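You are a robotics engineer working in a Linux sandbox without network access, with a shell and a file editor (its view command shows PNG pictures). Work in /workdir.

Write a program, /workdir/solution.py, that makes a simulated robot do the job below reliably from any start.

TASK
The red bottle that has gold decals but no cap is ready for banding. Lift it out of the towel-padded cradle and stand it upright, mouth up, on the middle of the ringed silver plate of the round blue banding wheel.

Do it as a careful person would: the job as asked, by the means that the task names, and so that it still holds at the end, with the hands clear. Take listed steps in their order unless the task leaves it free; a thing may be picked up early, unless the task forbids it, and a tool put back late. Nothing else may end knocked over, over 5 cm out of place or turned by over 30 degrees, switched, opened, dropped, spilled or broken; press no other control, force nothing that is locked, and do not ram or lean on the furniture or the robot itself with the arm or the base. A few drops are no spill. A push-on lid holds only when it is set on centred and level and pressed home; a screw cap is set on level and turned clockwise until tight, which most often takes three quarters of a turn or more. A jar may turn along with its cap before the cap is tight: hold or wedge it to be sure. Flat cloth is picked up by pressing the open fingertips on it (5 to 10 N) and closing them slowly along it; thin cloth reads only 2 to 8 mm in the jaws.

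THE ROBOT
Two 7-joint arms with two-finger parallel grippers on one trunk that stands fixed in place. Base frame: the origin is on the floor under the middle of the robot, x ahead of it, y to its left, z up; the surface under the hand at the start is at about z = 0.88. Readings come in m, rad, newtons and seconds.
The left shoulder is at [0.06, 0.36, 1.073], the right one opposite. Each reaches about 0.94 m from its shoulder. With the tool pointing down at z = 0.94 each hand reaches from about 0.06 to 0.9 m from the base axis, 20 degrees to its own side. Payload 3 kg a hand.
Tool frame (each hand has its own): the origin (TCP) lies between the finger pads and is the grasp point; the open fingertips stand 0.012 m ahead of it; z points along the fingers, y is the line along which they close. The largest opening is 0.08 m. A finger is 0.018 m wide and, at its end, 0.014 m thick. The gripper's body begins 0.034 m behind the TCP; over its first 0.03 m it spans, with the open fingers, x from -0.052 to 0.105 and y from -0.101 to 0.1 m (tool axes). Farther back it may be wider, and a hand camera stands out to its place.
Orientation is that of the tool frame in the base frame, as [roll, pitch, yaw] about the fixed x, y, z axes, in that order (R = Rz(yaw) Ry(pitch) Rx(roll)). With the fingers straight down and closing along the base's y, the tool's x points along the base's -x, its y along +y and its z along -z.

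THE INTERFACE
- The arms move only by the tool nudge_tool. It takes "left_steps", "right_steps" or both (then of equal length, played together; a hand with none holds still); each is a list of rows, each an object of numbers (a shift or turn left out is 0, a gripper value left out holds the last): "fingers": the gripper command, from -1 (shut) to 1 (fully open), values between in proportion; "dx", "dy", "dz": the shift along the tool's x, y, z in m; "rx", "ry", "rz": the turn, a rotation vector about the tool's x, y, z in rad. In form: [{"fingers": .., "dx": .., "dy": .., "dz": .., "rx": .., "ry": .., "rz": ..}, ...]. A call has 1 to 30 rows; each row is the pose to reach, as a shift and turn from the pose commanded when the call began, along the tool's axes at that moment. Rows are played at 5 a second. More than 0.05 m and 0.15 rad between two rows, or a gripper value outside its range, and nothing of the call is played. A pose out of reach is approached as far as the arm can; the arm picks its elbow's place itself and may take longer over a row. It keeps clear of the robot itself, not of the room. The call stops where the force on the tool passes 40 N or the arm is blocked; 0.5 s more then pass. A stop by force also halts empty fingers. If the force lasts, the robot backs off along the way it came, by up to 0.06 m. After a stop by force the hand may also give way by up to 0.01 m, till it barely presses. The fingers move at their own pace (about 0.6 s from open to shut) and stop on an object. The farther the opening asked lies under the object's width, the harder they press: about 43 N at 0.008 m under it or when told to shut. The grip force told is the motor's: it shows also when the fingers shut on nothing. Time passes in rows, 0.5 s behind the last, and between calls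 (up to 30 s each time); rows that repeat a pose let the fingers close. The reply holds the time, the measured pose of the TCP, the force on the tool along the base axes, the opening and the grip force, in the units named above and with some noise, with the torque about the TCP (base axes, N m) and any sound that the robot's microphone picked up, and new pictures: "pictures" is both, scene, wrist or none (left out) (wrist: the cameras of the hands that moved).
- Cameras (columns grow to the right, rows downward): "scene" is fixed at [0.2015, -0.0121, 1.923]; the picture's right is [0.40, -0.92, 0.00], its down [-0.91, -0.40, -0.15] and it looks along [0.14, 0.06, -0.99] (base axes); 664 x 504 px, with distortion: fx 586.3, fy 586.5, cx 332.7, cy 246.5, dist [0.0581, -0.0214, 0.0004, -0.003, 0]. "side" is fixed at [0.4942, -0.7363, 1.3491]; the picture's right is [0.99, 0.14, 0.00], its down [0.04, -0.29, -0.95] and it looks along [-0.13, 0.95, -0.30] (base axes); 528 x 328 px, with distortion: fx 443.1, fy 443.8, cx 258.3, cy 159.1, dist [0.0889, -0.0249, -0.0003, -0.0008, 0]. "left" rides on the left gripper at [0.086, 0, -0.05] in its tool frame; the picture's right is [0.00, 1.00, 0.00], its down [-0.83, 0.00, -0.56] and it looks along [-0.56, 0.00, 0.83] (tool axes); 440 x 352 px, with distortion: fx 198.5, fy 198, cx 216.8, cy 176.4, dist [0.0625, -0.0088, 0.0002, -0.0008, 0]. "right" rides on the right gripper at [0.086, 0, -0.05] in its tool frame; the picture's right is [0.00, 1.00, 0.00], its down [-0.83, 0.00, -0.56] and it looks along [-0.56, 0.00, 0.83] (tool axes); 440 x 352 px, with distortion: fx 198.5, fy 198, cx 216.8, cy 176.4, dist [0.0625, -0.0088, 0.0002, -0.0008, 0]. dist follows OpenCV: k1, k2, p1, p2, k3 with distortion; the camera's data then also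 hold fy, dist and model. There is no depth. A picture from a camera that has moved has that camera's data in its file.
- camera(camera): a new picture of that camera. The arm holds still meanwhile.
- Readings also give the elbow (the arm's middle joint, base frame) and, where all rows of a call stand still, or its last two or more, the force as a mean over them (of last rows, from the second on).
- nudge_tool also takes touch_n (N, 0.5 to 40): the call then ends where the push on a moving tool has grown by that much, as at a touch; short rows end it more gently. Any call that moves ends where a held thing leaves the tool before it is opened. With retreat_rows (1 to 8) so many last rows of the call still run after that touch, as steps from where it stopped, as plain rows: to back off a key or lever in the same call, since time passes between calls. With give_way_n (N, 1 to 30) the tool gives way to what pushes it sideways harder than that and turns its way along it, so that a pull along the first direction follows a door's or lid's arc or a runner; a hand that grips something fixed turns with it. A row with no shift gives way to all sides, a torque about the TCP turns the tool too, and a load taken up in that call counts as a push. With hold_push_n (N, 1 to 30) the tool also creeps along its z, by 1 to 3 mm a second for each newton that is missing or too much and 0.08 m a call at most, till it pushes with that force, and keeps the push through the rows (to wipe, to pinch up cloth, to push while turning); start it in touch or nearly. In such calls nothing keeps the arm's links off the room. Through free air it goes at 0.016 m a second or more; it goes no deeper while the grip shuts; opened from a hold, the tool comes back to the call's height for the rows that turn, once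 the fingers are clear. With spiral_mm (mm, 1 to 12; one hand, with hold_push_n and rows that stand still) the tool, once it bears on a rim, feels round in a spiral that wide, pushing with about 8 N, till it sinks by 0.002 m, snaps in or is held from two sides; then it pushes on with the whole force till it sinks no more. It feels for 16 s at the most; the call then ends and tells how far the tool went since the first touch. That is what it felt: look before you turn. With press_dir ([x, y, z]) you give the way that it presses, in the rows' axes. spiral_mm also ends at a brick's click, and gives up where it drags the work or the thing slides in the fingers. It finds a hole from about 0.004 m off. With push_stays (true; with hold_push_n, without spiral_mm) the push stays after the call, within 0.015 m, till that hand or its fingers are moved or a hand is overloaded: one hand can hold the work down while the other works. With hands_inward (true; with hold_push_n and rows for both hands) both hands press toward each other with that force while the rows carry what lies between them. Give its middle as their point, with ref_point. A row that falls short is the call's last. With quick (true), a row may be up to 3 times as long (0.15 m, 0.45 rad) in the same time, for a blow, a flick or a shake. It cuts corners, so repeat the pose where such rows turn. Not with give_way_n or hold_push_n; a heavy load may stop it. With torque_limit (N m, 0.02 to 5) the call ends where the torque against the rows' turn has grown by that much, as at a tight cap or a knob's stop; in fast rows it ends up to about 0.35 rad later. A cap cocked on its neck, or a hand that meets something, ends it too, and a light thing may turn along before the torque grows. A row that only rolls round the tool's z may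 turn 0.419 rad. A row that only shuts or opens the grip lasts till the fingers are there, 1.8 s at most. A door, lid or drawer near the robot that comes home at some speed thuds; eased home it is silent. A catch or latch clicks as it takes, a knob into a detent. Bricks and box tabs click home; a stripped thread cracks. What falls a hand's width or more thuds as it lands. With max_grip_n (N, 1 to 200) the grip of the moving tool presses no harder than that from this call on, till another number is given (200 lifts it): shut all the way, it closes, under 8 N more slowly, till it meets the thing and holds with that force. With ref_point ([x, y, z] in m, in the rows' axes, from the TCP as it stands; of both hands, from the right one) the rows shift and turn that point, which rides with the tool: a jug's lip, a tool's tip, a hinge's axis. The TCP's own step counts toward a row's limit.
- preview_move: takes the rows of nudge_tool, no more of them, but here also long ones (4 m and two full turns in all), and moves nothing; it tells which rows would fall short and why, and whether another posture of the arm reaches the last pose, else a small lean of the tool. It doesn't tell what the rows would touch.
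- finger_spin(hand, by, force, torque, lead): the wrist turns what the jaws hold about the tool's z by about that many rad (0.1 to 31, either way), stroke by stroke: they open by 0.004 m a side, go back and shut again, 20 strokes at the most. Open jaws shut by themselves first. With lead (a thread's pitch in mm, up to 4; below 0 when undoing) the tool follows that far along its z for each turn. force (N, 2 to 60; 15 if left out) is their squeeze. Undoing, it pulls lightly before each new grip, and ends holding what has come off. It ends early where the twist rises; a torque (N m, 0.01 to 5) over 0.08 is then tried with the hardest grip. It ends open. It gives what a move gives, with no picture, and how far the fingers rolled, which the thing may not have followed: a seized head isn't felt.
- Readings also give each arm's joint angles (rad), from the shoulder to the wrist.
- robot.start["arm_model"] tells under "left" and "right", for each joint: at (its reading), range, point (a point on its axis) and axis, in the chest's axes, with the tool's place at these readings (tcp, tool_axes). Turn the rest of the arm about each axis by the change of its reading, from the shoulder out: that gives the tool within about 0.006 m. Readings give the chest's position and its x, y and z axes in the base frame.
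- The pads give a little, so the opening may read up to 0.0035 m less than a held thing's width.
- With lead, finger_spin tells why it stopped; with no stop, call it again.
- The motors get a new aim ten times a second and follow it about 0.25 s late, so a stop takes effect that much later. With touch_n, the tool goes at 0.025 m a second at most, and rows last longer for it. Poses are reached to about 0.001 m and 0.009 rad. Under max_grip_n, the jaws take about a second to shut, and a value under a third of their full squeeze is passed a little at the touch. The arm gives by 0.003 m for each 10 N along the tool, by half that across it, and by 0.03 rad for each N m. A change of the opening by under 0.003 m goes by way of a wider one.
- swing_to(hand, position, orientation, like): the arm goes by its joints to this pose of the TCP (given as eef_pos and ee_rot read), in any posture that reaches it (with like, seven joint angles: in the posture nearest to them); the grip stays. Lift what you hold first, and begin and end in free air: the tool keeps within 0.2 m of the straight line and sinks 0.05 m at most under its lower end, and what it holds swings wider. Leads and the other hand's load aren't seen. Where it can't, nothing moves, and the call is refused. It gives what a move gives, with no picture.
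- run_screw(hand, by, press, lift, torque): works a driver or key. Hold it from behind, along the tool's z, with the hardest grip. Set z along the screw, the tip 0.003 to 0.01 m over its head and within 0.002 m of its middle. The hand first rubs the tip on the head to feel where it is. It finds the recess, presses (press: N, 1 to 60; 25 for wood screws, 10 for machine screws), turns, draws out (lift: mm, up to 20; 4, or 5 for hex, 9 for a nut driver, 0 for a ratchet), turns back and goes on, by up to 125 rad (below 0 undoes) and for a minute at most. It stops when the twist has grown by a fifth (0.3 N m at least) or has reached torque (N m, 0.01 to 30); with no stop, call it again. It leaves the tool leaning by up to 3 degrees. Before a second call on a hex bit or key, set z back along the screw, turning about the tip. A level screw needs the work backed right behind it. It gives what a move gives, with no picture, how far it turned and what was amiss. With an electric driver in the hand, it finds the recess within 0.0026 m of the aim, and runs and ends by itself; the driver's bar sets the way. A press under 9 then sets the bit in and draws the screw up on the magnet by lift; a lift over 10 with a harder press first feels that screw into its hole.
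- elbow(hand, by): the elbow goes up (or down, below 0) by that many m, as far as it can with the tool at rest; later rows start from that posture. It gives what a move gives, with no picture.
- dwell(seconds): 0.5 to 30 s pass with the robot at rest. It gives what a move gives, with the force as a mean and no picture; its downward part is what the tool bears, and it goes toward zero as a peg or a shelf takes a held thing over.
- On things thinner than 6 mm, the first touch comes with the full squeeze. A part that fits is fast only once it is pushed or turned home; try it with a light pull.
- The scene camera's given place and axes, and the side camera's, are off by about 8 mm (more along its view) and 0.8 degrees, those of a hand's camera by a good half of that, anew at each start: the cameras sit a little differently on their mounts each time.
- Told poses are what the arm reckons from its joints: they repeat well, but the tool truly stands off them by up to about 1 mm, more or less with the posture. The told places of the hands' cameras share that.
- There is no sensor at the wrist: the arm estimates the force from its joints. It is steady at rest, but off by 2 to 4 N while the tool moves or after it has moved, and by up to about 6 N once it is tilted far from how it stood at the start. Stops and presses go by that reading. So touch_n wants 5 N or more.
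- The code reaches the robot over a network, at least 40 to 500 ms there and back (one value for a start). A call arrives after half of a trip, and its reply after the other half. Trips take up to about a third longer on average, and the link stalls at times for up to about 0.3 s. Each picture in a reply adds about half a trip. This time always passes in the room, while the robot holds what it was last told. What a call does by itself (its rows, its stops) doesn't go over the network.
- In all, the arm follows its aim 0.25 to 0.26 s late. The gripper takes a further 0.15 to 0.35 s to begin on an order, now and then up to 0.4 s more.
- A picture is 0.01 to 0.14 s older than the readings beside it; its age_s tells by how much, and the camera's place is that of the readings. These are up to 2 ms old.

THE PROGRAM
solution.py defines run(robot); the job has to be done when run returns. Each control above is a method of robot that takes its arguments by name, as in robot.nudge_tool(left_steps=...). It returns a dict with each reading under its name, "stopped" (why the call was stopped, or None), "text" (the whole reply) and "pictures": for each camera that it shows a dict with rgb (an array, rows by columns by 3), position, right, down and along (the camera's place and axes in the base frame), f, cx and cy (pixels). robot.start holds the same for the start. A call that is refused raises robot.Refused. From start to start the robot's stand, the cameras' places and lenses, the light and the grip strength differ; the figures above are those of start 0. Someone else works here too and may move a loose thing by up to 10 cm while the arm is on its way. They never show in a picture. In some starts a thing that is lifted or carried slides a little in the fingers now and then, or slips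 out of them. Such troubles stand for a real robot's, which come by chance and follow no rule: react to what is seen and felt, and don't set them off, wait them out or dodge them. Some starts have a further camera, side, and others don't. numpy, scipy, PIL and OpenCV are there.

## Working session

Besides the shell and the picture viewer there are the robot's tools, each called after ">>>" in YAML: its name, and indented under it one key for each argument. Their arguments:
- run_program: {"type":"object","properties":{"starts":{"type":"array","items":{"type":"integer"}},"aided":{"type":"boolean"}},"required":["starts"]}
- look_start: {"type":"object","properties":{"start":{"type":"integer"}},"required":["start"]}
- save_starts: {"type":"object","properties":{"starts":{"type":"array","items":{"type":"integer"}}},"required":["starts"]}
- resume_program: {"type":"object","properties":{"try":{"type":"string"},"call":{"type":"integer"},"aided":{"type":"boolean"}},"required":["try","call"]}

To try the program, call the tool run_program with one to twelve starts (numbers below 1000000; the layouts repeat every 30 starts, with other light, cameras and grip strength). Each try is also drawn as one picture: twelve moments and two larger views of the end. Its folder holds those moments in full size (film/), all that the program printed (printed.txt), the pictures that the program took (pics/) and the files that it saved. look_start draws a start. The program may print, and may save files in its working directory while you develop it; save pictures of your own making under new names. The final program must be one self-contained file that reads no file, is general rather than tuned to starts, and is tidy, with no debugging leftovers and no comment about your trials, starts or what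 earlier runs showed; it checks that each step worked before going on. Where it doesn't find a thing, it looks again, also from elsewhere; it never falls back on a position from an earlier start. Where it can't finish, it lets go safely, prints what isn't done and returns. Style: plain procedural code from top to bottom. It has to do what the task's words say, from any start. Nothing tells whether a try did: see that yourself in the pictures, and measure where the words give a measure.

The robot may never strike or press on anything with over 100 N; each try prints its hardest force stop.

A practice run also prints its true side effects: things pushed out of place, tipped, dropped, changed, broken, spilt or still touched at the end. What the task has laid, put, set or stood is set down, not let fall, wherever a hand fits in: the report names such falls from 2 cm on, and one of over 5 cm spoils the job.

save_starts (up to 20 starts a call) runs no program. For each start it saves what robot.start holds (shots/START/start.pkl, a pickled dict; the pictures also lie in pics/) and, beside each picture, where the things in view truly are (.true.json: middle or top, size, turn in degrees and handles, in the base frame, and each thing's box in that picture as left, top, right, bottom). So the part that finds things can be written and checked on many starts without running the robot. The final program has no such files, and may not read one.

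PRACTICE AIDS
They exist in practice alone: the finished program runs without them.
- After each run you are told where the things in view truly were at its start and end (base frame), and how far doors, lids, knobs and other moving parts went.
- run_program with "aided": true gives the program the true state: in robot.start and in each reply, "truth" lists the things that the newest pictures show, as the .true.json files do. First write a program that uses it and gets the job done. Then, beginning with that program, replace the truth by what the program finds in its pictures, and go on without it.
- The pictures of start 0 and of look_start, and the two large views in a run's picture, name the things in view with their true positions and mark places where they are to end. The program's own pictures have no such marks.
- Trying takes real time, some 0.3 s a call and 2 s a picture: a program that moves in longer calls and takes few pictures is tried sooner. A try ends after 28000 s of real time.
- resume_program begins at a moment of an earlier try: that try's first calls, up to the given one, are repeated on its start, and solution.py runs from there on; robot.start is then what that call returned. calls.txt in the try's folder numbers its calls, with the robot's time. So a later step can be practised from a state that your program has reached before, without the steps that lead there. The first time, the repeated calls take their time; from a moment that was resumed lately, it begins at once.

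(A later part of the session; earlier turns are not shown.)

>>> run_program:
  starts: [100,101,102,103,104,105,106,107,108,109]

```text
start 100: the program ran to its end; ended at 70 s after 47 calls; force stops 0; side effects: none; picture: runs/015_start100/film.png
truly, at the start (base frame, m): decorated bottle middle [0.426, -0.107, 0.97], turned -65.0 degrees; banding wheel top [0.5, 0.25, 0.943], turned -90.0 degrees; lid middle [0.525, 0.515, 1.09], turned -90.0 degrees; lid middle [0.635, 0.575, 1.083], turned -90.0 degrees; drinking flask middle [0.525, 0.515, 0.989], turned -90.0 degrees; band decal middle [0.597, -0.06, 0.936], its own corners [[0.577, 0.027, 0.937], [0.581, -0.149, 0.937], [0.617, -0.148, 0.937], [0.613, 0.028, 0.937]], 100% lying open; lid middle [0.73, 0.59, 1.083], turned -50.0 degrees; seal decal middle [0.598, -0.184, 0.936], its own corners [[0.575, -0.178, 0.937], [0.592, -0.207, 0.936], [0.621, -0.19, 0.937], [0.604, -0.161, 0.936]], 100% lying open; seal decal middle [0.652, -0.105, 0.936], its own corners [[0.64, -0.085, 0.937], [0.631, -0.118, 0.937], [0.664, -0.126, 0.936], [0.673, -0.093, 0.936]], 100% lying open; seal decal middle [0.65, -0.16, 0.936], its own corners [[0.63, -0.146, 0.936], [0.636, -0.18, 0.936], [0.67, -0.174, 0.937], [0.664, -0.14, 0.936]], 100% lying open; white tray liner middle [0.678, -0.078, 0.937], its own corners [[0.534, 0.057, 0.945], [0.534, -0.213, 0.946], [0.823, -0.213, 0.936], [0.823, 0.057, 0.936]], 100% lying open; name decal middle [0.645, -0.01, 0.936], its own corners [[0.626, -0.054, 0.936], [0.658, -0.056, 0.937], [0.664, 0.034, 0.936], [0.632, 0.036, 0.936]], 100% lying open; decal tray middle [0.691, -0.078, 0.938], turned -90.0 degrees; pink tub middle [0.64, -0.178, 0.906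], turned -101.0 degrees; banding wheel plate middle [0.5, 0.25, 0.938], turned to -0.0 degrees (shut 0.0, open 360.0); water bottle middle [0.635, 0.575, 0.984], turned -90.0 degrees
truly, at the end (base frame, m): decorated bottle middle [0.5, 0.248, 1.045], turned -10.0 degrees; banding wheel top [0.5, 0.25, 0.943], turned -90.0 degrees; banding wheel plate middle [0.5, 0.25, 0.938], turned to -0.3 degrees (shut 0.0, open 360.0); lid middle [0.525, 0.515, 1.09], turned -90.0 degrees; banding wheel middle [0.5, 0.25, 0.9], turned -90.0 degrees; large rubber squeegee middle [0.499, 0.099, 0.883], turned -76.0 degrees; lid middle [0.635, 0.575, 1.083], turned -90.0 degrees; drinking flask middle [0.525, 0.515, 0.989], turned -90.0 degrees; blue towel middle [0.355, -0.097, 0.914], its own corners [[0.403, -0.034, 0.905], [0.405, -0.162, 0.914], [0.402, -0.155, 0.923], [0.395, -0.025, 0.911]], 51% lying open; bottle swab middle [0.506, 0.399, 0.886], turned 15.0 degrees; lid middle [0.73, 0.59, 1.083], turned -50.0 degrees; water bottle middle [0.635, 0.575, 0.984], turned -90.0 degrees; band decal middle [0.597, -0.06, 0.936], its own corners [[0.577, 0.027, 0.937], [0.581, -0.149, 0.937], [0.617, -0.148, 0.937], [0.613, 0.028, 0.937]], 100% lying open; name decal middle [0.645, -0.01, 0.936], its own corners [[0.626, -0.054, 0.936], [0.658, -0.056, 0.937], [0.664, 0.034, 0.936], [0.632, 0.036, 0.936]], 100% lying open; wipe sachet middle [0.569, 0.456, 0.882]; water bottle middle [0.73, 0.59, 0.984], turned -50.0 degrees
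truly, parts that move: banding wheel plate turns from 0 (shut) to 360 (open) degrees: -0 at the start, -0.4 to -0 on the way, -0.3 at the end
Done: the bottle stands upright on the middle of the banding wheel.

start 101: the program ran to its end; ended at 75 s after 46 calls; force stops 0; side effects: none; picture: runs/015_start101/film.png
truly, at the start (base frame, m): decorated bottle middle [0.476, -0.107, 0.97], turned -65.0 degrees; banding wheel top [0.55, 0.25, 0.943], turned -90.0 degrees; seal decal middle [0.648, -0.184, 0.936], its own corners [[0.625, -0.178, 0.937], [0.642, -0.207, 0.936], [0.671, -0.19, 0.937], [0.654, -0.161, 0.936]], 100% lying open; band decal middle [0.647, -0.06, 0.936], its own corners [[0.627, 0.028, 0.937], [0.631, -0.148, 0.937], [0.667, -0.147, 0.937], [0.663, 0.028, 0.937]], 100% lying open; blue towel middle [0.405, -0.097, 0.914], its own corners [[0.453, -0.033, 0.905], [0.455, -0.162, 0.914], [0.452, -0.154, 0.923], [0.445, -0.025, 0.911]], 51% lying open; banding wheel plate middle [0.55, 0.25, 0.938], turned to -0.0 degrees (shut 0.0, open 360.0); seal decal middle [0.7, -0.16, 0.936], its own corners [[0.68, -0.146, 0.936], [0.686, -0.18, 0.936], [0.72, -0.174, 0.937], [0.714, -0.14, 0.936]], 100% lying open; seal decal middle [0.702, -0.105, 0.936], its own corners [[0.69, -0.084, 0.937], [0.681, -0.117, 0.937], [0.714, -0.126, 0.936], [0.723, -0.093, 0.936]], 100% lying open; lid middle [0.575, 0.515, 1.09], turned -90.0 degrees; pink tub middle [0.69, -0.177, 0.906], turned -101.0 degrees; name decal middle [0.695, -0.01, 0.936], its own corners [[0.676, -0.054, 0.936], [0.708, -0.056, 0.937], [0.714, 0.034, 0.936], [0.682, 0.036, 0.936]], 100% lying open; white tray liner middle [0.728, -0.078, 0.937],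 its own corners [[0.584, 0.057, 0.945], [0.584, -0.213, 0.946], [0.873, -0.213, 0.936], [0.873, 0.057, 0.936]], 100% lying open; small rubber squeegee middle [0.427, -0.227, 0.883], turned -180.0 degrees; decal tray middle [0.741, -0.078, 0.938], turned -90.0 degrees; band decal sheet middle [0.566, -0.339, 0.923], its own corners [[0.449, -0.233, 0.922], [0.433, -0.422, 0.923], [0.682, -0.444, 0.923], [0.698, -0.255, 0.923]], 100% lying open; band decal sheet middle [0.566, -0.346, 0.922], its own corners [[0.444, -0.248, 0.922], [0.439, -0.438, 0.923], [0.688, -0.444, 0.923], [0.693, -0.254, 0.923]], 100% lying open
truly, at the end (base frame, m): decorated bottle middle [0.549, 0.252, 1.045], turned -10.0 degrees; banding wheel top [0.55, 0.25, 0.943], turned -90.0 degrees; banding wheel plate middle [0.55, 0.25, 0.938], turned to 0.1 degrees (shut 0.0, open 360.0); lid middle [0.575, 0.515, 1.09], turned -90.0 degrees; banding wheel middle [0.55, 0.25, 0.9], turned -90.0 degrees; large rubber squeegee middle [0.549, 0.099, 0.883], turned -76.0 degrees; lid middle [0.685, 0.575, 1.083], turned -90.0 degrees; drinking flask middle [0.575, 0.515, 0.989], turned -90.0 degrees; blue towel middle [0.405, -0.097, 0.914], its own corners [[0.453, -0.034, 0.905], [0.455, -0.162, 0.914], [0.452, -0.155, 0.923], [0.445, -0.025, 0.911]], 51% lying open; bottle swab middle [0.556, 0.399, 0.886], turned 15.0 degrees; lid middle [0.78, 0.59, 1.083], turned -50.0 degrees; water bottle middle [0.685, 0.575, 0.984], turned -90.0 degrees; wipe sachet middle [0.619, 0.456, 0.882]; band decal middle [0.647, -0.06, 0.936], its own corners [[0.627, 0.028, 0.937], [0.631, -0.148, 0.937], [0.667, -0.147, 0.937], [0.663, 0.028, 0.937]], 100% lying open; name decal middle [0.695, -0.01, 0.936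], its own corners [[0.676, -0.054, 0.936], [0.708, -0.056, 0.937], [0.714, 0.034, 0.936], [0.682, 0.036, 0.936]], 100% lying open; water bottle middle [0.78, 0.59, 0.984], turned -50.0 degrees
truly, parts that move: banding wheel plate turns from 0 (shut) to 360 (open) degrees: -0 at the start, -0.7 to 0.1 on the way, 0.1 at the end
Done: the bottle stands upright on the middle of the banding wheel.

start 102: the program ran to its end; ended at 67 s after 48 calls; force stops 0; side effects: none; picture: runs/015_start102/film.png
truly, at the start (base frame, m): decorated bottle middle [0.426, -0.107, 0.97], turned -65.0 degrees; banding wheel top [0.5, 0.25, 0.943], turned -90.0 degrees; lid middle [0.525, 0.515, 1.09], turned -90.0 degrees; seal decal middle [0.598, -0.184, 0.936], its own corners [[0.575, -0.178, 0.937], [0.592, -0.207, 0.936], [0.621, -0.19, 0.937], [0.604, -0.161, 0.936]], 100% lying open; seal decal middle [0.65, -0.16, 0.936], its own corners [[0.63, -0.146, 0.936], [0.636, -0.18, 0.936], [0.67, -0.174, 0.937], [0.664, -0.14, 0.936]], 100% lying open; seal decal middle [0.652, -0.105, 0.936], its own corners [[0.64, -0.085, 0.937], [0.631, -0.118, 0.937], [0.664, -0.126, 0.936], [0.673, -0.093, 0.936]], 100% lying open; seal decal middle [0.71, -0.189, 0.936], its own corners [[0.695, -0.17, 0.937], [0.691, -0.204, 0.936], [0.725, -0.208, 0.937], [0.729, -0.174, 0.937]], 100% lying open; band decal middle [0.597, -0.06, 0.936], its own corners [[0.577, 0.027, 0.937], [0.581, -0.149, 0.937], [0.617, -0.148, 0.937], [0.613, 0.028, 0.937]], 100% lying open; pink tub middle [0.64, -0.178, 0.906], turned -101.0 degrees; white tray liner middle [0.678, -0.078, 0.937], its own corners [[0.534, 0.057, 0.945], [0.534, -0.213, 0.946], [0.823,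 -0.213, 0.936], [0.823, 0.057, 0.936]], 100% lying open; decal tray middle [0.691, -0.078, 0.938], turned -90.0 degrees; lid middle [0.635, 0.575, 1.083], turned -90.0 degrees; seal decal middle [0.76, -0.188, 0.936], its own corners [[0.741, -0.174, 0.937], [0.746, -0.208, 0.936], [0.779, -0.202, 0.937], [0.774, -0.169, 0.936]], 100% lying open; name decal middle [0.645, -0.01, 0.936], its own corners [[0.626, -0.054, 0.936], [0.658, -0.056, 0.937], [0.664, 0.034, 0.936], [0.632, 0.036, 0.936]], 100% lying open; name decal sheet middle [0.752, -0.055, 0.937], its own corners [[0.681, 0.047, 0.937], [0.688, -0.162, 0.937], [0.823, -0.158, 0.937], [0.816, 0.052, 0.936]], 100% lying open; grey tub middle [0.676, -0.034, 0.906], turned -90.0 degrees
truly, at the end (base frame, m): decorated bottle middle [0.5, 0.251, 1.045], turned -9.0 degrees; banding wheel top [0.5, 0.25, 0.943], turned -90.0 degrees; banding wheel plate middle [0.5, 0.25, 0.938], turned to 0.4 degrees (shut 0.0, open 360.0); lid middle [0.525, 0.515, 1.09], turned -90.0 degrees; banding wheel middle [0.5, 0.25, 0.9], turned -90.0 degrees; large rubber squeegee middle [0.499, 0.099, 0.883], turned -76.0 degrees; lid middle [0.635, 0.575, 1.083], turned -90.0 degrees; drinking flask middle [0.525, 0.515, 0.989], turned -90.0 degrees; blue towel middle [0.355, -0.097, 0.914], its own corners [[0.403, -0.034, 0.905], [0.405, -0.162, 0.914], [0.402, -0.155, 0.923], [0.395, -0.025, 0.911]], 51% lying open; bottle swab middle [0.506, 0.399, 0.886], turned 15.0 degrees; lid middle [0.73, 0.59, 1.083], turned -50.0 degrees; water bottle middle [0.635, 0.575, 0.984], turned -90.0 degrees; band decal middle [0.597, -0.06, 0.936], its own corners [[0.577, 0.027, 0.937], [0.581, -0.149, 0.937], [0.617, -0.148, 0.937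], [0.613, 0.028, 0.937]], 100% lying open; wipe sachet middle [0.569, 0.456, 0.882]; name decal middle [0.645, -0.01, 0.936], its own corners [[0.626, -0.054, 0.936], [0.658, -0.056, 0.937], [0.664, 0.034, 0.936], [0.632, 0.036, 0.936]], 100% lying open; water bottle middle [0.73, 0.59, 0.984], turned -50.0 degrees
truly, parts that move: banding wheel plate turns from 0 (shut) to 360 (open) degrees: -0 at the start, -0.1 to 0.4 on the way, 0.4 at the end
Done: the bottle stands upright on the middle of the banding wheel.

start 103: the program ran to its end; ended at 62 s after 45 calls; force stops 0; side effects: none; picture: runs/015_start103/film.png
truly, at the start (base frame, m): decorated bottle middle [0.476, -0.107, 0.97], turned -65.0 degrees; banding wheel top [0.55, 0.25, 0.943], turned -90.0 degrees; lid middle [0.575, 0.515, 1.09], turned -90.0 degrees; lid middle [0.685, 0.575, 1.083], turned -90.0 degrees; drinking flask middle [0.575, 0.515, 0.989], turned -90.0 degrees; seal decal middle [0.648, -0.184, 0.936], its own corners [[0.625, -0.178, 0.937], [0.642, -0.207, 0.936], [0.671, -0.19, 0.937], [0.654, -0.161, 0.936]], 100% lying open; seal decal middle [0.7, -0.16, 0.936], its own corners [[0.68, -0.146, 0.936], [0.686, -0.18, 0.936], [0.72, -0.174, 0.937], [0.714, -0.14, 0.936]], 100% lying open; banding wheel plate middle [0.55, 0.25, 0.938], turned to -0.0 degrees (shut 0.0, open 360.0); seal decal middle [0.702, -0.105, 0.936], its own corners [[0.69, -0.085, 0.937], [0.681, -0.118, 0.937], [0.714, -0.126, 0.936], [0.723, -0.093, 0.936]], 100% lying open; band decal middle [0.647, -0.06, 0.936], its own corners [[0.627, 0.027, 0.937], [0.631, -0.149, 0.937], [0.667, -0.148, 0.937], [0.663, 0.028, 0.937]], 100% lying open; band decal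 sheet middle [0.565, -0.339, 0.923], its own corners [[0.449, -0.233, 0.922], [0.433, -0.422, 0.923], [0.682, -0.444, 0.923], [0.698, -0.255, 0.923]], 100% lying open; pink tub middle [0.69, -0.178, 0.906], turned -101.0 degrees; band decal sheet middle [0.566, -0.346, 0.922], its own corners [[0.444, -0.248, 0.922], [0.438, -0.438, 0.923], [0.688, -0.444, 0.923], [0.693, -0.255, 0.923]], 100% lying open; seal decal middle [0.76, -0.189, 0.936], its own corners [[0.745, -0.17, 0.937], [0.741, -0.204, 0.936], [0.775, -0.208, 0.937], [0.779, -0.174, 0.937]], 100% lying open; black tray middle [0.608, -0.356, 0.917], turned -90.0 degrees; white tray liner middle [0.728, -0.078, 0.937], its own corners [[0.584, 0.057, 0.945], [0.584, -0.213, 0.946], [0.873, -0.213, 0.936], [0.873, 0.057, 0.936]], 100% lying open
truly, at the end (base frame, m): decorated bottle middle [0.551, 0.251, 1.045], turned -10.0 degrees; banding wheel top [0.55, 0.25, 0.943], turned -90.0 degrees; banding wheel plate middle [0.55, 0.25, 0.938], turned to -0.1 degrees (shut 0.0, open 360.0); lid middle [0.575, 0.515, 1.09], turned -90.0 degrees; banding wheel middle [0.55, 0.25, 0.9], turned -90.0 degrees; large rubber squeegee middle [0.549, 0.099, 0.883], turned -76.0 degrees; lid middle [0.685, 0.575, 1.083], turned -90.0 degrees; drinking flask middle [0.575, 0.515, 0.989], turned -90.0 degrees; blue towel middle [0.405, -0.097, 0.914], its own corners [[0.453, -0.034, 0.905], [0.455, -0.162, 0.914], [0.452, -0.155, 0.923], [0.445, -0.025, 0.911]], 51% lying open; bottle swab middle [0.556, 0.399, 0.886], turned 15.0 degrees; lid middle [0.78, 0.59, 1.083], turned -50.0 degrees; water bottle middle [0.685, 0.575, 0.984], turned -90.0 degrees; band decal middle [0.647, -0.06, 0.936], its own corners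 [[0.627, 0.027, 0.937], [0.631, -0.149, 0.937], [0.667, -0.148, 0.937], [0.663, 0.028, 0.937]], 100% lying open; name decal middle [0.695, -0.01, 0.936], its own corners [[0.676, -0.054, 0.936], [0.708, -0.056, 0.937], [0.714, 0.034, 0.936], [0.682, 0.036, 0.936]], 100% lying open; wipe sachet middle [0.619, 0.456, 0.882]; water bottle middle [0.78, 0.59, 0.984], turned -50.0 degrees
truly, parts that move: banding wheel plate turns from 0 (shut) to 360 (open) degrees: -0 at the start, -0.1 to -0 on the way, -0.1 at the end
Done: the bottle stands upright on the middle of the banding wheel.

start 104: the program ran to its end; ended at 71 s after 47 calls; force stops 0; side effects: none; picture: runs/015_start104/film.png
truly, at the start (base frame, m): decorated bottle middle [0.426, -0.107, 0.97], turned -65.0 degrees; banding wheel top [0.5, 0.25, 0.943], turned -90.0 degrees; lid middle [0.525, 0.515, 1.09], turned -90.0 degrees; lid middle [0.635, 0.575, 1.083], turned -90.0 degrees; drinking flask middle [0.525, 0.515, 0.989], turned -90.0 degrees; lid middle [0.73, 0.59, 1.083], turned -50.0 degrees; banding wheel plate middle [0.5, 0.25, 0.938], turned to -0.0 degrees (shut 0.0, open 360.0); water bottle middle [0.635, 0.575, 0.984], turned -90.0 degrees; seal decal middle [0.598, -0.184, 0.936], its own corners [[0.575, -0.178, 0.937], [0.592, -0.207, 0.936], [0.621, -0.19, 0.937], [0.604, -0.161, 0.936]], 100% lying open; seal decal middle [0.65, -0.16, 0.936], its own corners [[0.63, -0.146, 0.936], [0.636, -0.18, 0.936], [0.67, -0.174, 0.937], [0.664, -0.14, 0.936]], 100% lying open; bottle swab middle [0.506, 0.399, 0.886], turned 15.0 degrees; seal decal middle [0.71, -0.189, 0.936], its own corners [[0.695, -0.17, 0.937], [0.691, -0.204, 0.936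], [0.725, -0.208, 0.937], [0.729, -0.174, 0.937]], 100% lying open; seal decal middle [0.652, -0.105, 0.936], its own corners [[0.64, -0.085, 0.937], [0.631, -0.118, 0.937], [0.664, -0.126, 0.936], [0.673, -0.093, 0.936]], 100% lying open; wipe sachet middle [0.569, 0.456, 0.882]; pink tub middle [0.64, -0.178, 0.906], turned -101.0 degrees; seal decal middle [0.76, -0.188, 0.936], its own corners [[0.741, -0.174, 0.937], [0.746, -0.208, 0.936], [0.779, -0.202, 0.937], [0.774, -0.169, 0.936]], 100% lying open
truly, at the end (base frame, m): decorated bottle middle [0.501, 0.25, 1.045], turned -10.0 degrees; banding wheel top [0.5, 0.25, 0.943], turned -90.0 degrees; banding wheel plate middle [0.5, 0.25, 0.938], turned to 0.1 degrees (shut 0.0, open 360.0); lid middle [0.525, 0.515, 1.09], turned -90.0 degrees; banding wheel middle [0.5, 0.25, 0.9], turned -90.0 degrees; large rubber squeegee middle [0.499, 0.099, 0.883], turned -76.0 degrees; lid middle [0.635, 0.575, 1.083], turned -90.0 degrees; drinking flask middle [0.525, 0.515, 0.989], turned -90.0 degrees; blue towel middle [0.355, -0.097, 0.914], its own corners [[0.403, -0.034, 0.905], [0.405, -0.162, 0.914], [0.402, -0.155, 0.923], [0.395, -0.025, 0.911]], 51% lying open; bottle swab middle [0.506, 0.399, 0.886], turned 15.0 degrees; lid middle [0.73, 0.59, 1.083], turned -50.0 degrees; water bottle middle [0.635, 0.575, 0.984], turned -90.0 degrees; band decal middle [0.597, -0.06, 0.936], its own corners [[0.577, 0.027, 0.937], [0.581, -0.149, 0.937], [0.617, -0.148, 0.937], [0.613, 0.028, 0.937]], 100% lying open; wipe sachet middle [0.569, 0.456, 0.882]; name decal middle [0.645, -0.01, 0.936], its own corners [[0.626, -0.054, 0.936], [0.658, -0.056, 0.937], [0.664, 0.034, 0.936], [0.632, 0.036, 0.936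]], 100% lying open; water bottle middle [0.73, 0.59, 0.984], turned -50.0 degrees
truly, parts that move: banding wheel plate turns from 0 (shut) to 360 (open) degrees: -0 at the start, -0 to 0.1 on the way, 0.1 at the end
Done: the bottle stands upright on the middle of the banding wheel.

start 105: the program ran to its end; ended at 65 s after 45 calls; force stops 0; side effects: none; picture: runs/015_start105/film.png
truly, at the start (base frame, m): decorated bottle middle [0.476, -0.107, 0.97], turned -65.0 degrees; banding wheel top [0.55, 0.25, 0.943], turned -90.0 degrees; lid middle [0.575, 0.515, 1.09], turned -90.0 degrees; lid middle [0.685, 0.575, 1.083], turned -90.0 degrees; seal decal middle [0.648, -0.184, 0.936], its own corners [[0.625, -0.178, 0.937], [0.642, -0.207, 0.936], [0.671, -0.19, 0.937], [0.654, -0.161, 0.936]], 100% lying open; banding wheel plate middle [0.55, 0.25, 0.938], turned to -0.0 degrees (shut 0.0, open 360.0); drinking flask middle [0.575, 0.515, 0.989], turned -90.0 degrees; band decal sheet middle [0.565, -0.339, 0.923], its own corners [[0.449, -0.233, 0.922], [0.433, -0.422, 0.923], [0.682, -0.444, 0.923], [0.698, -0.255, 0.923]], 100% lying open; blue towel middle [0.405, -0.097, 0.914], its own corners [[0.453, -0.034, 0.905], [0.455, -0.162, 0.914], [0.452, -0.155, 0.923], [0.445, -0.025, 0.911]], 51% lying open; band decal middle [0.647, -0.06, 0.936], its own corners [[0.627, 0.027, 0.937], [0.631, -0.149, 0.937], [0.667, -0.148, 0.937], [0.663, 0.028, 0.937]], 100% lying open; band decal sheet middle [0.566, -0.346, 0.922], its own corners [[0.444, -0.248, 0.922], [0.438, -0.438, 0.923], [0.688, -0.444, 0.923], [0.693, -0.255, 0.923]], 100% lying open; seal decal middle [0.7, -0.16, 0.936], its own corners [[0.68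, -0.146, 0.936], [0.686, -0.18, 0.936], [0.72, -0.174, 0.937], [0.714, -0.14, 0.936]], 100% lying open; lid middle [0.78, 0.59, 1.083], turned -50.0 degrees; seal decal middle [0.702, -0.105, 0.936], its own corners [[0.69, -0.085, 0.937], [0.681, -0.118, 0.937], [0.714, -0.126, 0.936], [0.723, -0.093, 0.936]], 100% lying open; small rubber squeegee middle [0.427, -0.227, 0.883], turned 180.0 degrees; pink tub middle [0.69, -0.178, 0.906], turned -101.0 degrees
truly, at the end (base frame, m): decorated bottle middle [0.549, 0.251, 1.045], turned -11.0 degrees; banding wheel top [0.55, 0.25, 0.943], turned -90.0 degrees; banding wheel plate middle [0.55, 0.25, 0.938], turned to -0.1 degrees (shut 0.0, open 360.0); lid middle [0.575, 0.515, 1.09], turned -90.0 degrees; banding wheel middle [0.55, 0.25, 0.9], turned -90.0 degrees; large rubber squeegee middle [0.549, 0.099, 0.883], turned -76.0 degrees; lid middle [0.685, 0.575, 1.083], turned -90.0 degrees; drinking flask middle [0.575, 0.515, 0.989], turned -90.0 degrees; blue towel middle [0.405, -0.097, 0.914], its own corners [[0.453, -0.034, 0.905], [0.455, -0.162, 0.914], [0.452, -0.155, 0.923], [0.445, -0.025, 0.911]], 51% lying open; bottle swab middle [0.556, 0.399, 0.886], turned 15.0 degrees; lid middle [0.78, 0.59, 1.083], turned -50.0 degrees; water bottle middle [0.685, 0.575, 0.984], turned -90.0 degrees; wipe sachet middle [0.619, 0.456, 0.882]; band decal middle [0.647, -0.06, 0.936], its own corners [[0.627, 0.027, 0.937], [0.631, -0.149, 0.937], [0.667, -0.148, 0.937], [0.663, 0.028, 0.937]], 100% lying open; name decal middle [0.695, -0.01, 0.936], its own corners [[0.676, -0.054, 0.936], [0.708, -0.056, 0.937], [0.714, 0.034, 0.936], [0.682, 0.036, 0.936]], 100% lying open; water bottle middle [0.78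, 0.59, 0.984], turned -50.0 degrees
truly, parts that move: banding wheel plate turns from 0 (shut) to 360 (open) degrees: -0 at the start, -0.1 to 0.1 on the way, -0.1 at the end
Done: the bottle stands upright on the middle of the banding wheel.

start 106: the program ran to its end; ended at 67 s after 45 calls; force stops 0; side effects: none; picture: runs/015_start106/film.png
truly, at the start (base frame, m): decorated bottle middle [0.426, -0.107, 0.97], turned -65.0 degrees; banding wheel top [0.5, 0.25, 0.943], turned -90.0 degrees; lid middle [0.525, 0.515, 1.09], turned -90.0 degrees; drinking flask middle [0.525, 0.515, 0.989], turned -90.0 degrees; lid middle [0.635, 0.575, 1.083], turned -90.0 degrees; band decal middle [0.597, -0.06, 0.936], its own corners [[0.577, 0.027, 0.937], [0.581, -0.149, 0.937], [0.617, -0.148, 0.937], [0.613, 0.028, 0.937]], 100% lying open; banding wheel plate middle [0.5, 0.25, 0.938], turned to -0.0 degrees (shut 0.0, open 360.0); seal decal middle [0.652, -0.105, 0.936], its own corners [[0.64, -0.085, 0.937], [0.631, -0.118, 0.937], [0.664, -0.126, 0.936], [0.673, -0.093, 0.936]], 100% lying open; seal decal middle [0.65, -0.16, 0.936], its own corners [[0.63, -0.146, 0.936], [0.636, -0.18, 0.936], [0.67, -0.174, 0.937], [0.664, -0.14, 0.936]], 100% lying open; seal decal middle [0.598, -0.184, 0.936], its own corners [[0.575, -0.178, 0.937], [0.592, -0.207, 0.936], [0.621, -0.19, 0.937], [0.604, -0.161, 0.936]], 100% lying open; white tray liner middle [0.678, -0.078, 0.937], its own corners [[0.534, 0.057, 0.945], [0.534, -0.213, 0.946], [0.823, -0.213, 0.936], [0.823, 0.057, 0.936]], 100% lying open; decal tray middle [0.691, -0.078, 0.938], turned -90.0 degrees; name decal middle [0.645, -0.01, 0.936], its own corners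 [[0.626, -0.054, 0.936], [0.658, -0.056, 0.937], [0.664, 0.034, 0.936], [0.632, 0.036, 0.936]], 100% lying open; bottle swab middle [0.506, 0.399, 0.886], turned 15.0 degrees; pink tub middle [0.64, -0.178, 0.906], turned -101.0 degrees; seal decal middle [0.71, -0.189, 0.936], its own corners [[0.695, -0.17, 0.937], [0.691, -0.204, 0.936], [0.725, -0.208, 0.937], [0.729, -0.174, 0.937]], 100% lying open
truly, at the end (base frame, m): decorated bottle middle [0.501, 0.252, 1.045], turned -11.0 degrees; banding wheel top [0.5, 0.25, 0.943], turned -90.0 degrees; banding wheel plate middle [0.5, 0.25, 0.938], turned to 0.5 degrees (shut 0.0, open 360.0); lid middle [0.525, 0.515, 1.09], turned -90.0 degrees; banding wheel middle [0.5, 0.25, 0.9], turned -90.0 degrees; large rubber squeegee middle [0.499, 0.099, 0.883], turned -76.0 degrees; lid middle [0.635, 0.575, 1.083], turned -90.0 degrees; drinking flask middle [0.525, 0.515, 0.989], turned -90.0 degrees; blue towel middle [0.355, -0.097, 0.914], its own corners [[0.403, -0.034, 0.905], [0.405, -0.162, 0.914], [0.402, -0.155, 0.923], [0.395, -0.025, 0.911]], 51% lying open; bottle swab middle [0.506, 0.399, 0.886], turned 15.0 degrees; lid middle [0.73, 0.59, 1.083], turned -50.0 degrees; water bottle middle [0.635, 0.575, 0.984], turned -90.0 degrees; wipe sachet middle [0.569, 0.456, 0.882]; band decal middle [0.597, -0.06, 0.936], its own corners [[0.577, 0.027, 0.937], [0.581, -0.149, 0.937], [0.617, -0.148, 0.937], [0.613, 0.028, 0.937]], 100% lying open; name decal middle [0.645, -0.01, 0.936], its own corners [[0.626, -0.054, 0.936], [0.658, -0.056, 0.937], [0.664, 0.034, 0.936], [0.632, 0.036, 0.936]], 100% lying open; water bottle middle [0.73, 0.59, 0.984], turned -50.0 degrees
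truly, parts that move: banding wheel plate turns from 0 (shut) to 360 (open) degrees: -0 at the start, -0 to 0.6 on the way, 0.5 at the end
Done: the bottle stands upright on the middle of the banding wheel.

start 107: the program ran to its end; ended at 75 s after 45 calls; force stops 0; side effects: none; picture: runs/015_start107/film.png
truly, at the start (base frame, m): decorated bottle middle [0.476, -0.107, 0.97], turned -65.0 degrees; banding wheel top [0.55, 0.25, 0.943], turned -90.0 degrees; lid middle [0.575, 0.515, 1.09], turned -90.0 degrees; banding wheel plate middle [0.55, 0.25, 0.938], turned to -0.0 degrees (shut 0.0, open 360.0); band decal middle [0.647, -0.06, 0.936], its own corners [[0.627, 0.028, 0.937], [0.631, -0.148, 0.937], [0.667, -0.147, 0.937], [0.663, 0.028, 0.937]], 100% lying open; seal decal middle [0.648, -0.184, 0.936], its own corners [[0.625, -0.178, 0.937], [0.642, -0.207, 0.936], [0.671, -0.19, 0.937], [0.654, -0.161, 0.936]], 100% lying open; seal decal middle [0.702, -0.105, 0.936], its own corners [[0.69, -0.084, 0.937], [0.681, -0.117, 0.937], [0.714, -0.126, 0.936], [0.723, -0.093, 0.936]], 100% lying open; seal decal middle [0.7, -0.16, 0.936], its own corners [[0.68, -0.146, 0.936], [0.686, -0.18, 0.936], [0.72, -0.174, 0.937], [0.714, -0.14, 0.936]], 100% lying open; white tray liner middle [0.728, -0.078, 0.937], its own corners [[0.584, 0.057, 0.945], [0.584, -0.213, 0.946], [0.873, -0.213, 0.936], [0.873, 0.057, 0.936]], 100% lying open; name decal middle [0.695, -0.01, 0.936], its own corners [[0.676, -0.054, 0.936], [0.708, -0.056, 0.937], [0.714, 0.034, 0.936], [0.682, 0.036, 0.936]], 100% lying open; decal tray middle [0.741, -0.078, 0.938], turned -90.0 degrees; banding wheel middle [0.55, 0.25, 0.9], turned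 -90.0 degrees; drinking flask middle [0.575, 0.515, 0.989], turned -90.0 degrees; pink tub middle [0.69, -0.177, 0.906], turned -101.0 degrees; lid middle [0.685, 0.575, 1.083], turned -90.0 degrees; grey tub middle [0.726, -0.034, 0.906], turned -90.0 degrees
truly, at the end (base frame, m): decorated bottle middle [0.551, 0.25, 1.045], turned -21.0 degrees; banding wheel top [0.55, 0.25, 0.943], turned -90.0 degrees; banding wheel plate middle [0.55, 0.25, 0.938], turned to 0.1 degrees (shut 0.0, open 360.0); lid middle [0.575, 0.515, 1.09], turned -90.0 degrees; banding wheel middle [0.55, 0.25, 0.9], turned -90.0 degrees; large rubber squeegee middle [0.549, 0.099, 0.883], turned -76.0 degrees; lid middle [0.685, 0.575, 1.083], turned -90.0 degrees; drinking flask middle [0.575, 0.515, 0.989], turned -90.0 degrees; blue towel middle [0.405, -0.097, 0.914], its own corners [[0.453, -0.034, 0.905], [0.455, -0.162, 0.914], [0.452, -0.155, 0.923], [0.445, -0.025, 0.911]], 51% lying open; bottle swab middle [0.556, 0.399, 0.886], turned 15.0 degrees; lid middle [0.78, 0.59, 1.083], turned -50.0 degrees; water bottle middle [0.685, 0.575, 0.984], turned -90.0 degrees; wipe sachet middle [0.619, 0.456, 0.882]; band decal middle [0.647, -0.06, 0.936], its own corners [[0.627, 0.028, 0.937], [0.631, -0.148, 0.937], [0.667, -0.147, 0.937], [0.663, 0.028, 0.937]], 100% lying open; name decal middle [0.695, -0.01, 0.936], its own corners [[0.676, -0.054, 0.936], [0.708, -0.056, 0.937], [0.714, 0.034, 0.936], [0.682, 0.036, 0.936]], 100% lying open; water bottle middle [0.78, 0.59, 0.984], turned -50.0 degrees
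truly, parts that move: banding wheel plate turns from 0 (shut) to 360 (open) degrees: -0 at the start, -0 to 0.6 on the way, 0.1 at the end
Done: the bottle stands upright on the middle of the banding wheel.

start 108: the program ran to its end; ended at 73 s after 46 calls; force stops 0; side effects: none; picture: runs/015_start108/film.png
truly, at the start (base frame, m): decorated bottle middle [0.426, -0.107, 0.97], turned -65.0 degrees; banding wheel top [0.5, 0.25, 0.943], turned -90.0 degrees; lid middle [0.525, 0.515, 1.09], turned -90.0 degrees; banding wheel plate middle [0.5, 0.25, 0.938], turned to -0.0 degrees (shut 0.0, open 360.0); band decal middle [0.597, -0.06, 0.936], its own corners [[0.577, 0.027, 0.937], [0.581, -0.149, 0.937], [0.617, -0.148, 0.937], [0.613, 0.028, 0.937]], 100% lying open; drinking flask middle [0.525, 0.515, 0.989], turned -90.0 degrees; seal decal middle [0.598, -0.184, 0.936], its own corners [[0.575, -0.178, 0.937], [0.592, -0.207, 0.936], [0.621, -0.19, 0.937], [0.604, -0.161, 0.936]], 100% lying open; seal decal middle [0.652, -0.105, 0.936], its own corners [[0.64, -0.085, 0.937], [0.631, -0.118, 0.937], [0.664, -0.126, 0.936], [0.673, -0.093, 0.936]], 100% lying open; seal decal middle [0.65, -0.16, 0.936], its own corners [[0.63, -0.146, 0.936], [0.636, -0.18, 0.936], [0.67, -0.174, 0.937], [0.664, -0.14, 0.936]], 100% lying open; name decal middle [0.645, -0.01, 0.936], its own corners [[0.626, -0.054, 0.936], [0.658, -0.056, 0.937], [0.664, 0.034, 0.936], [0.632, 0.036, 0.936]], 100% lying open; banding wheel middle [0.5, 0.25, 0.9], turned -90.0 degrees; white tray liner middle [0.678, -0.078, 0.937], its own corners [[0.534, 0.057, 0.945], [0.534, -0.213, 0.946], [0.823, -0.213, 0.936], [0.823, 0.057, 0.936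]], 100% lying open; lid middle [0.635, 0.575, 1.083], turned -90.0 degrees; blue towel middle [0.355, -0.097, 0.914], its own corners [[0.403, -0.034, 0.905], [0.405, -0.162, 0.914], [0.402, -0.155, 0.923], [0.395, -0.025, 0.911]], 51% lying open; pink tub middle [0.64, -0.178, 0.906], turned -101.0 degrees; decal tray middle [0.691, -0.078, 0.938], turned -90.0 degrees
truly, at the end (base frame, m): decorated bottle middle [0.501, 0.25, 1.045], turned -9.0 degrees; banding wheel top [0.5, 0.25, 0.943], turned -90.0 degrees; banding wheel plate middle [0.5, 0.25, 0.938], turned to 0.0 degrees (shut 0.0, open 360.0); lid middle [0.525, 0.515, 1.09], turned -90.0 degrees; banding wheel middle [0.5, 0.25, 0.9], turned -90.0 degrees; large rubber squeegee middle [0.499, 0.099, 0.883], turned -76.0 degrees; lid middle [0.635, 0.575, 1.083], turned -90.0 degrees; drinking flask middle [0.525, 0.515, 0.989], turned -90.0 degrees; blue towel middle [0.355, -0.097, 0.914], its own corners [[0.403, -0.034, 0.905], [0.405, -0.162, 0.914], [0.402, -0.155, 0.923], [0.395, -0.025, 0.911]], 51% lying open; bottle swab middle [0.506, 0.399, 0.886], turned 15.0 degrees; lid middle [0.73, 0.59, 1.083], turned -50.0 degrees; water bottle middle [0.635, 0.575, 0.984], turned -90.0 degrees; wipe sachet middle [0.569, 0.456, 0.882]; band decal middle [0.597, -0.06, 0.936], its own corners [[0.577, 0.027, 0.937], [0.581, -0.149, 0.937], [0.617, -0.148, 0.937], [0.613, 0.028, 0.937]], 100% lying open; name decal middle [0.645, -0.01, 0.936], its own corners [[0.626, -0.054, 0.936], [0.658, -0.056, 0.937], [0.664, 0.034, 0.936], [0.632, 0.036, 0.936]], 100% lying open; water bottle middle [0.73, 0.59, 0.984], turned -50.0 degrees
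truly, parts that move: banding wheel plate turns from 0 (shut) to 360 (open) degrees: -0 at the start, -0 to 0.2 on the way, 0 at the end
Done: the bottle stands upright on the middle of the banding wheel.

start 109: the program ran to its end; ended at 67 s after 46 calls; force stops 0; side effects: none; picture: runs/015_start109/film.png
truly, at the start (base frame, m): decorated bottle middle [0.476, -0.107, 0.97], turned -65.0 degrees; banding wheel top [0.55, 0.25, 0.943], turned -90.0 degrees; banding wheel plate middle [0.55, 0.25, 0.938], turned to -0.0 degrees (shut 0.0, open 360.0); lid middle [0.575, 0.515, 1.09], turned -90.0 degrees; seal decal middle [0.648, -0.184, 0.936], its own corners [[0.625, -0.178, 0.937], [0.642, -0.207, 0.936], [0.671, -0.19, 0.937], [0.654, -0.161, 0.936]], 100% lying open; banding wheel middle [0.55, 0.25, 0.9], turned -90.0 degrees; seal decal middle [0.7, -0.16, 0.936], its own corners [[0.68, -0.146, 0.936], [0.686, -0.18, 0.936], [0.72, -0.174, 0.937], [0.714, -0.14, 0.936]], 100% lying open; band decal middle [0.647, -0.06, 0.936], its own corners [[0.627, 0.027, 0.937], [0.631, -0.149, 0.937], [0.667, -0.148, 0.937], [0.663, 0.028, 0.937]], 100% lying open; seal decal middle [0.702, -0.105, 0.936], its own corners [[0.69, -0.085, 0.937], [0.681, -0.118, 0.937], [0.714, -0.126, 0.936], [0.723, -0.093, 0.936]], 100% lying open; pink tub middle [0.69, -0.178, 0.906], turned -101.0 degrees; band decal sheet middle [0.565, -0.339, 0.923], its own corners [[0.449, -0.233, 0.922], [0.433, -0.422, 0.923], [0.682, -0.444, 0.923], [0.698, -0.255, 0.923]], 100% lying open; band decal sheet middle [0.566, -0.346, 0.922], its own corners [[0.444, -0.248, 0.922], [0.438, -0.438, 0.923], [0.688, -0.444, 0.923], [0.693, -0.255,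 0.923]], 100% lying open; seal decal middle [0.76, -0.189, 0.936], its own corners [[0.745, -0.17, 0.937], [0.741, -0.204, 0.936], [0.775, -0.208, 0.937], [0.779, -0.174, 0.937]], 100% lying open; white tray liner middle [0.728, -0.078, 0.937], its own corners [[0.584, 0.057, 0.945], [0.584, -0.213, 0.946], [0.873, -0.213, 0.936], [0.873, 0.057, 0.936]], 100% lying open; drinking flask middle [0.575, 0.515, 0.989], turned -90.0 degrees; black tray middle [0.608, -0.356, 0.917], turned -90.0 degrees
truly, at the end (base frame, m): decorated bottle middle [0.551, 0.25, 1.045], turned -12.0 degrees; banding wheel top [0.55, 0.25, 0.943], turned -91.0 degrees; banding wheel plate middle [0.55, 0.25, 0.938], turned to -0.9 degrees (shut 0.0, open 360.0); lid middle [0.575, 0.515, 1.09], turned -90.0 degrees; banding wheel middle [0.55, 0.25, 0.9], turned -90.0 degrees; large rubber squeegee middle [0.549, 0.099, 0.883], turned -76.0 degrees; lid middle [0.685, 0.575, 1.083], turned -90.0 degrees; drinking flask middle [0.575, 0.515, 0.989], turned -90.0 degrees; blue towel middle [0.405, -0.097, 0.914], its own corners [[0.453, -0.034, 0.905], [0.455, -0.162, 0.914], [0.452, -0.155, 0.923], [0.445, -0.025, 0.911]], 51% lying open; bottle swab middle [0.556, 0.399, 0.886], turned 15.0 degrees; lid middle [0.78, 0.59, 1.083], turned -50.0 degrees; water bottle middle [0.685, 0.575, 0.984], turned -90.0 degrees; wipe sachet middle [0.619, 0.456, 0.882]; band decal middle [0.647, -0.06, 0.936], its own corners [[0.627, 0.027, 0.937], [0.631, -0.149, 0.937], [0.667, -0.148, 0.937], [0.663, 0.028, 0.937]], 100% lying open; name decal middle [0.695, -0.01, 0.936], its own corners [[0.676, -0.054, 0.936], [0.708, -0.056, 0.937], [0.714, 0.034, 0.936], [0.682, 0.036, 0.936]], 100%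 lying open; water bottle middle [0.78, 0.59, 0.984], turned -50.0 degrees
truly, parts that move: banding wheel plate turns from 0 (shut) to 360 (open) degrees: -0 at the start, -0.9 to -0 on the way, -0.9 at the end
Done: the bottle stands upright on the middle of the banding wheel.
```

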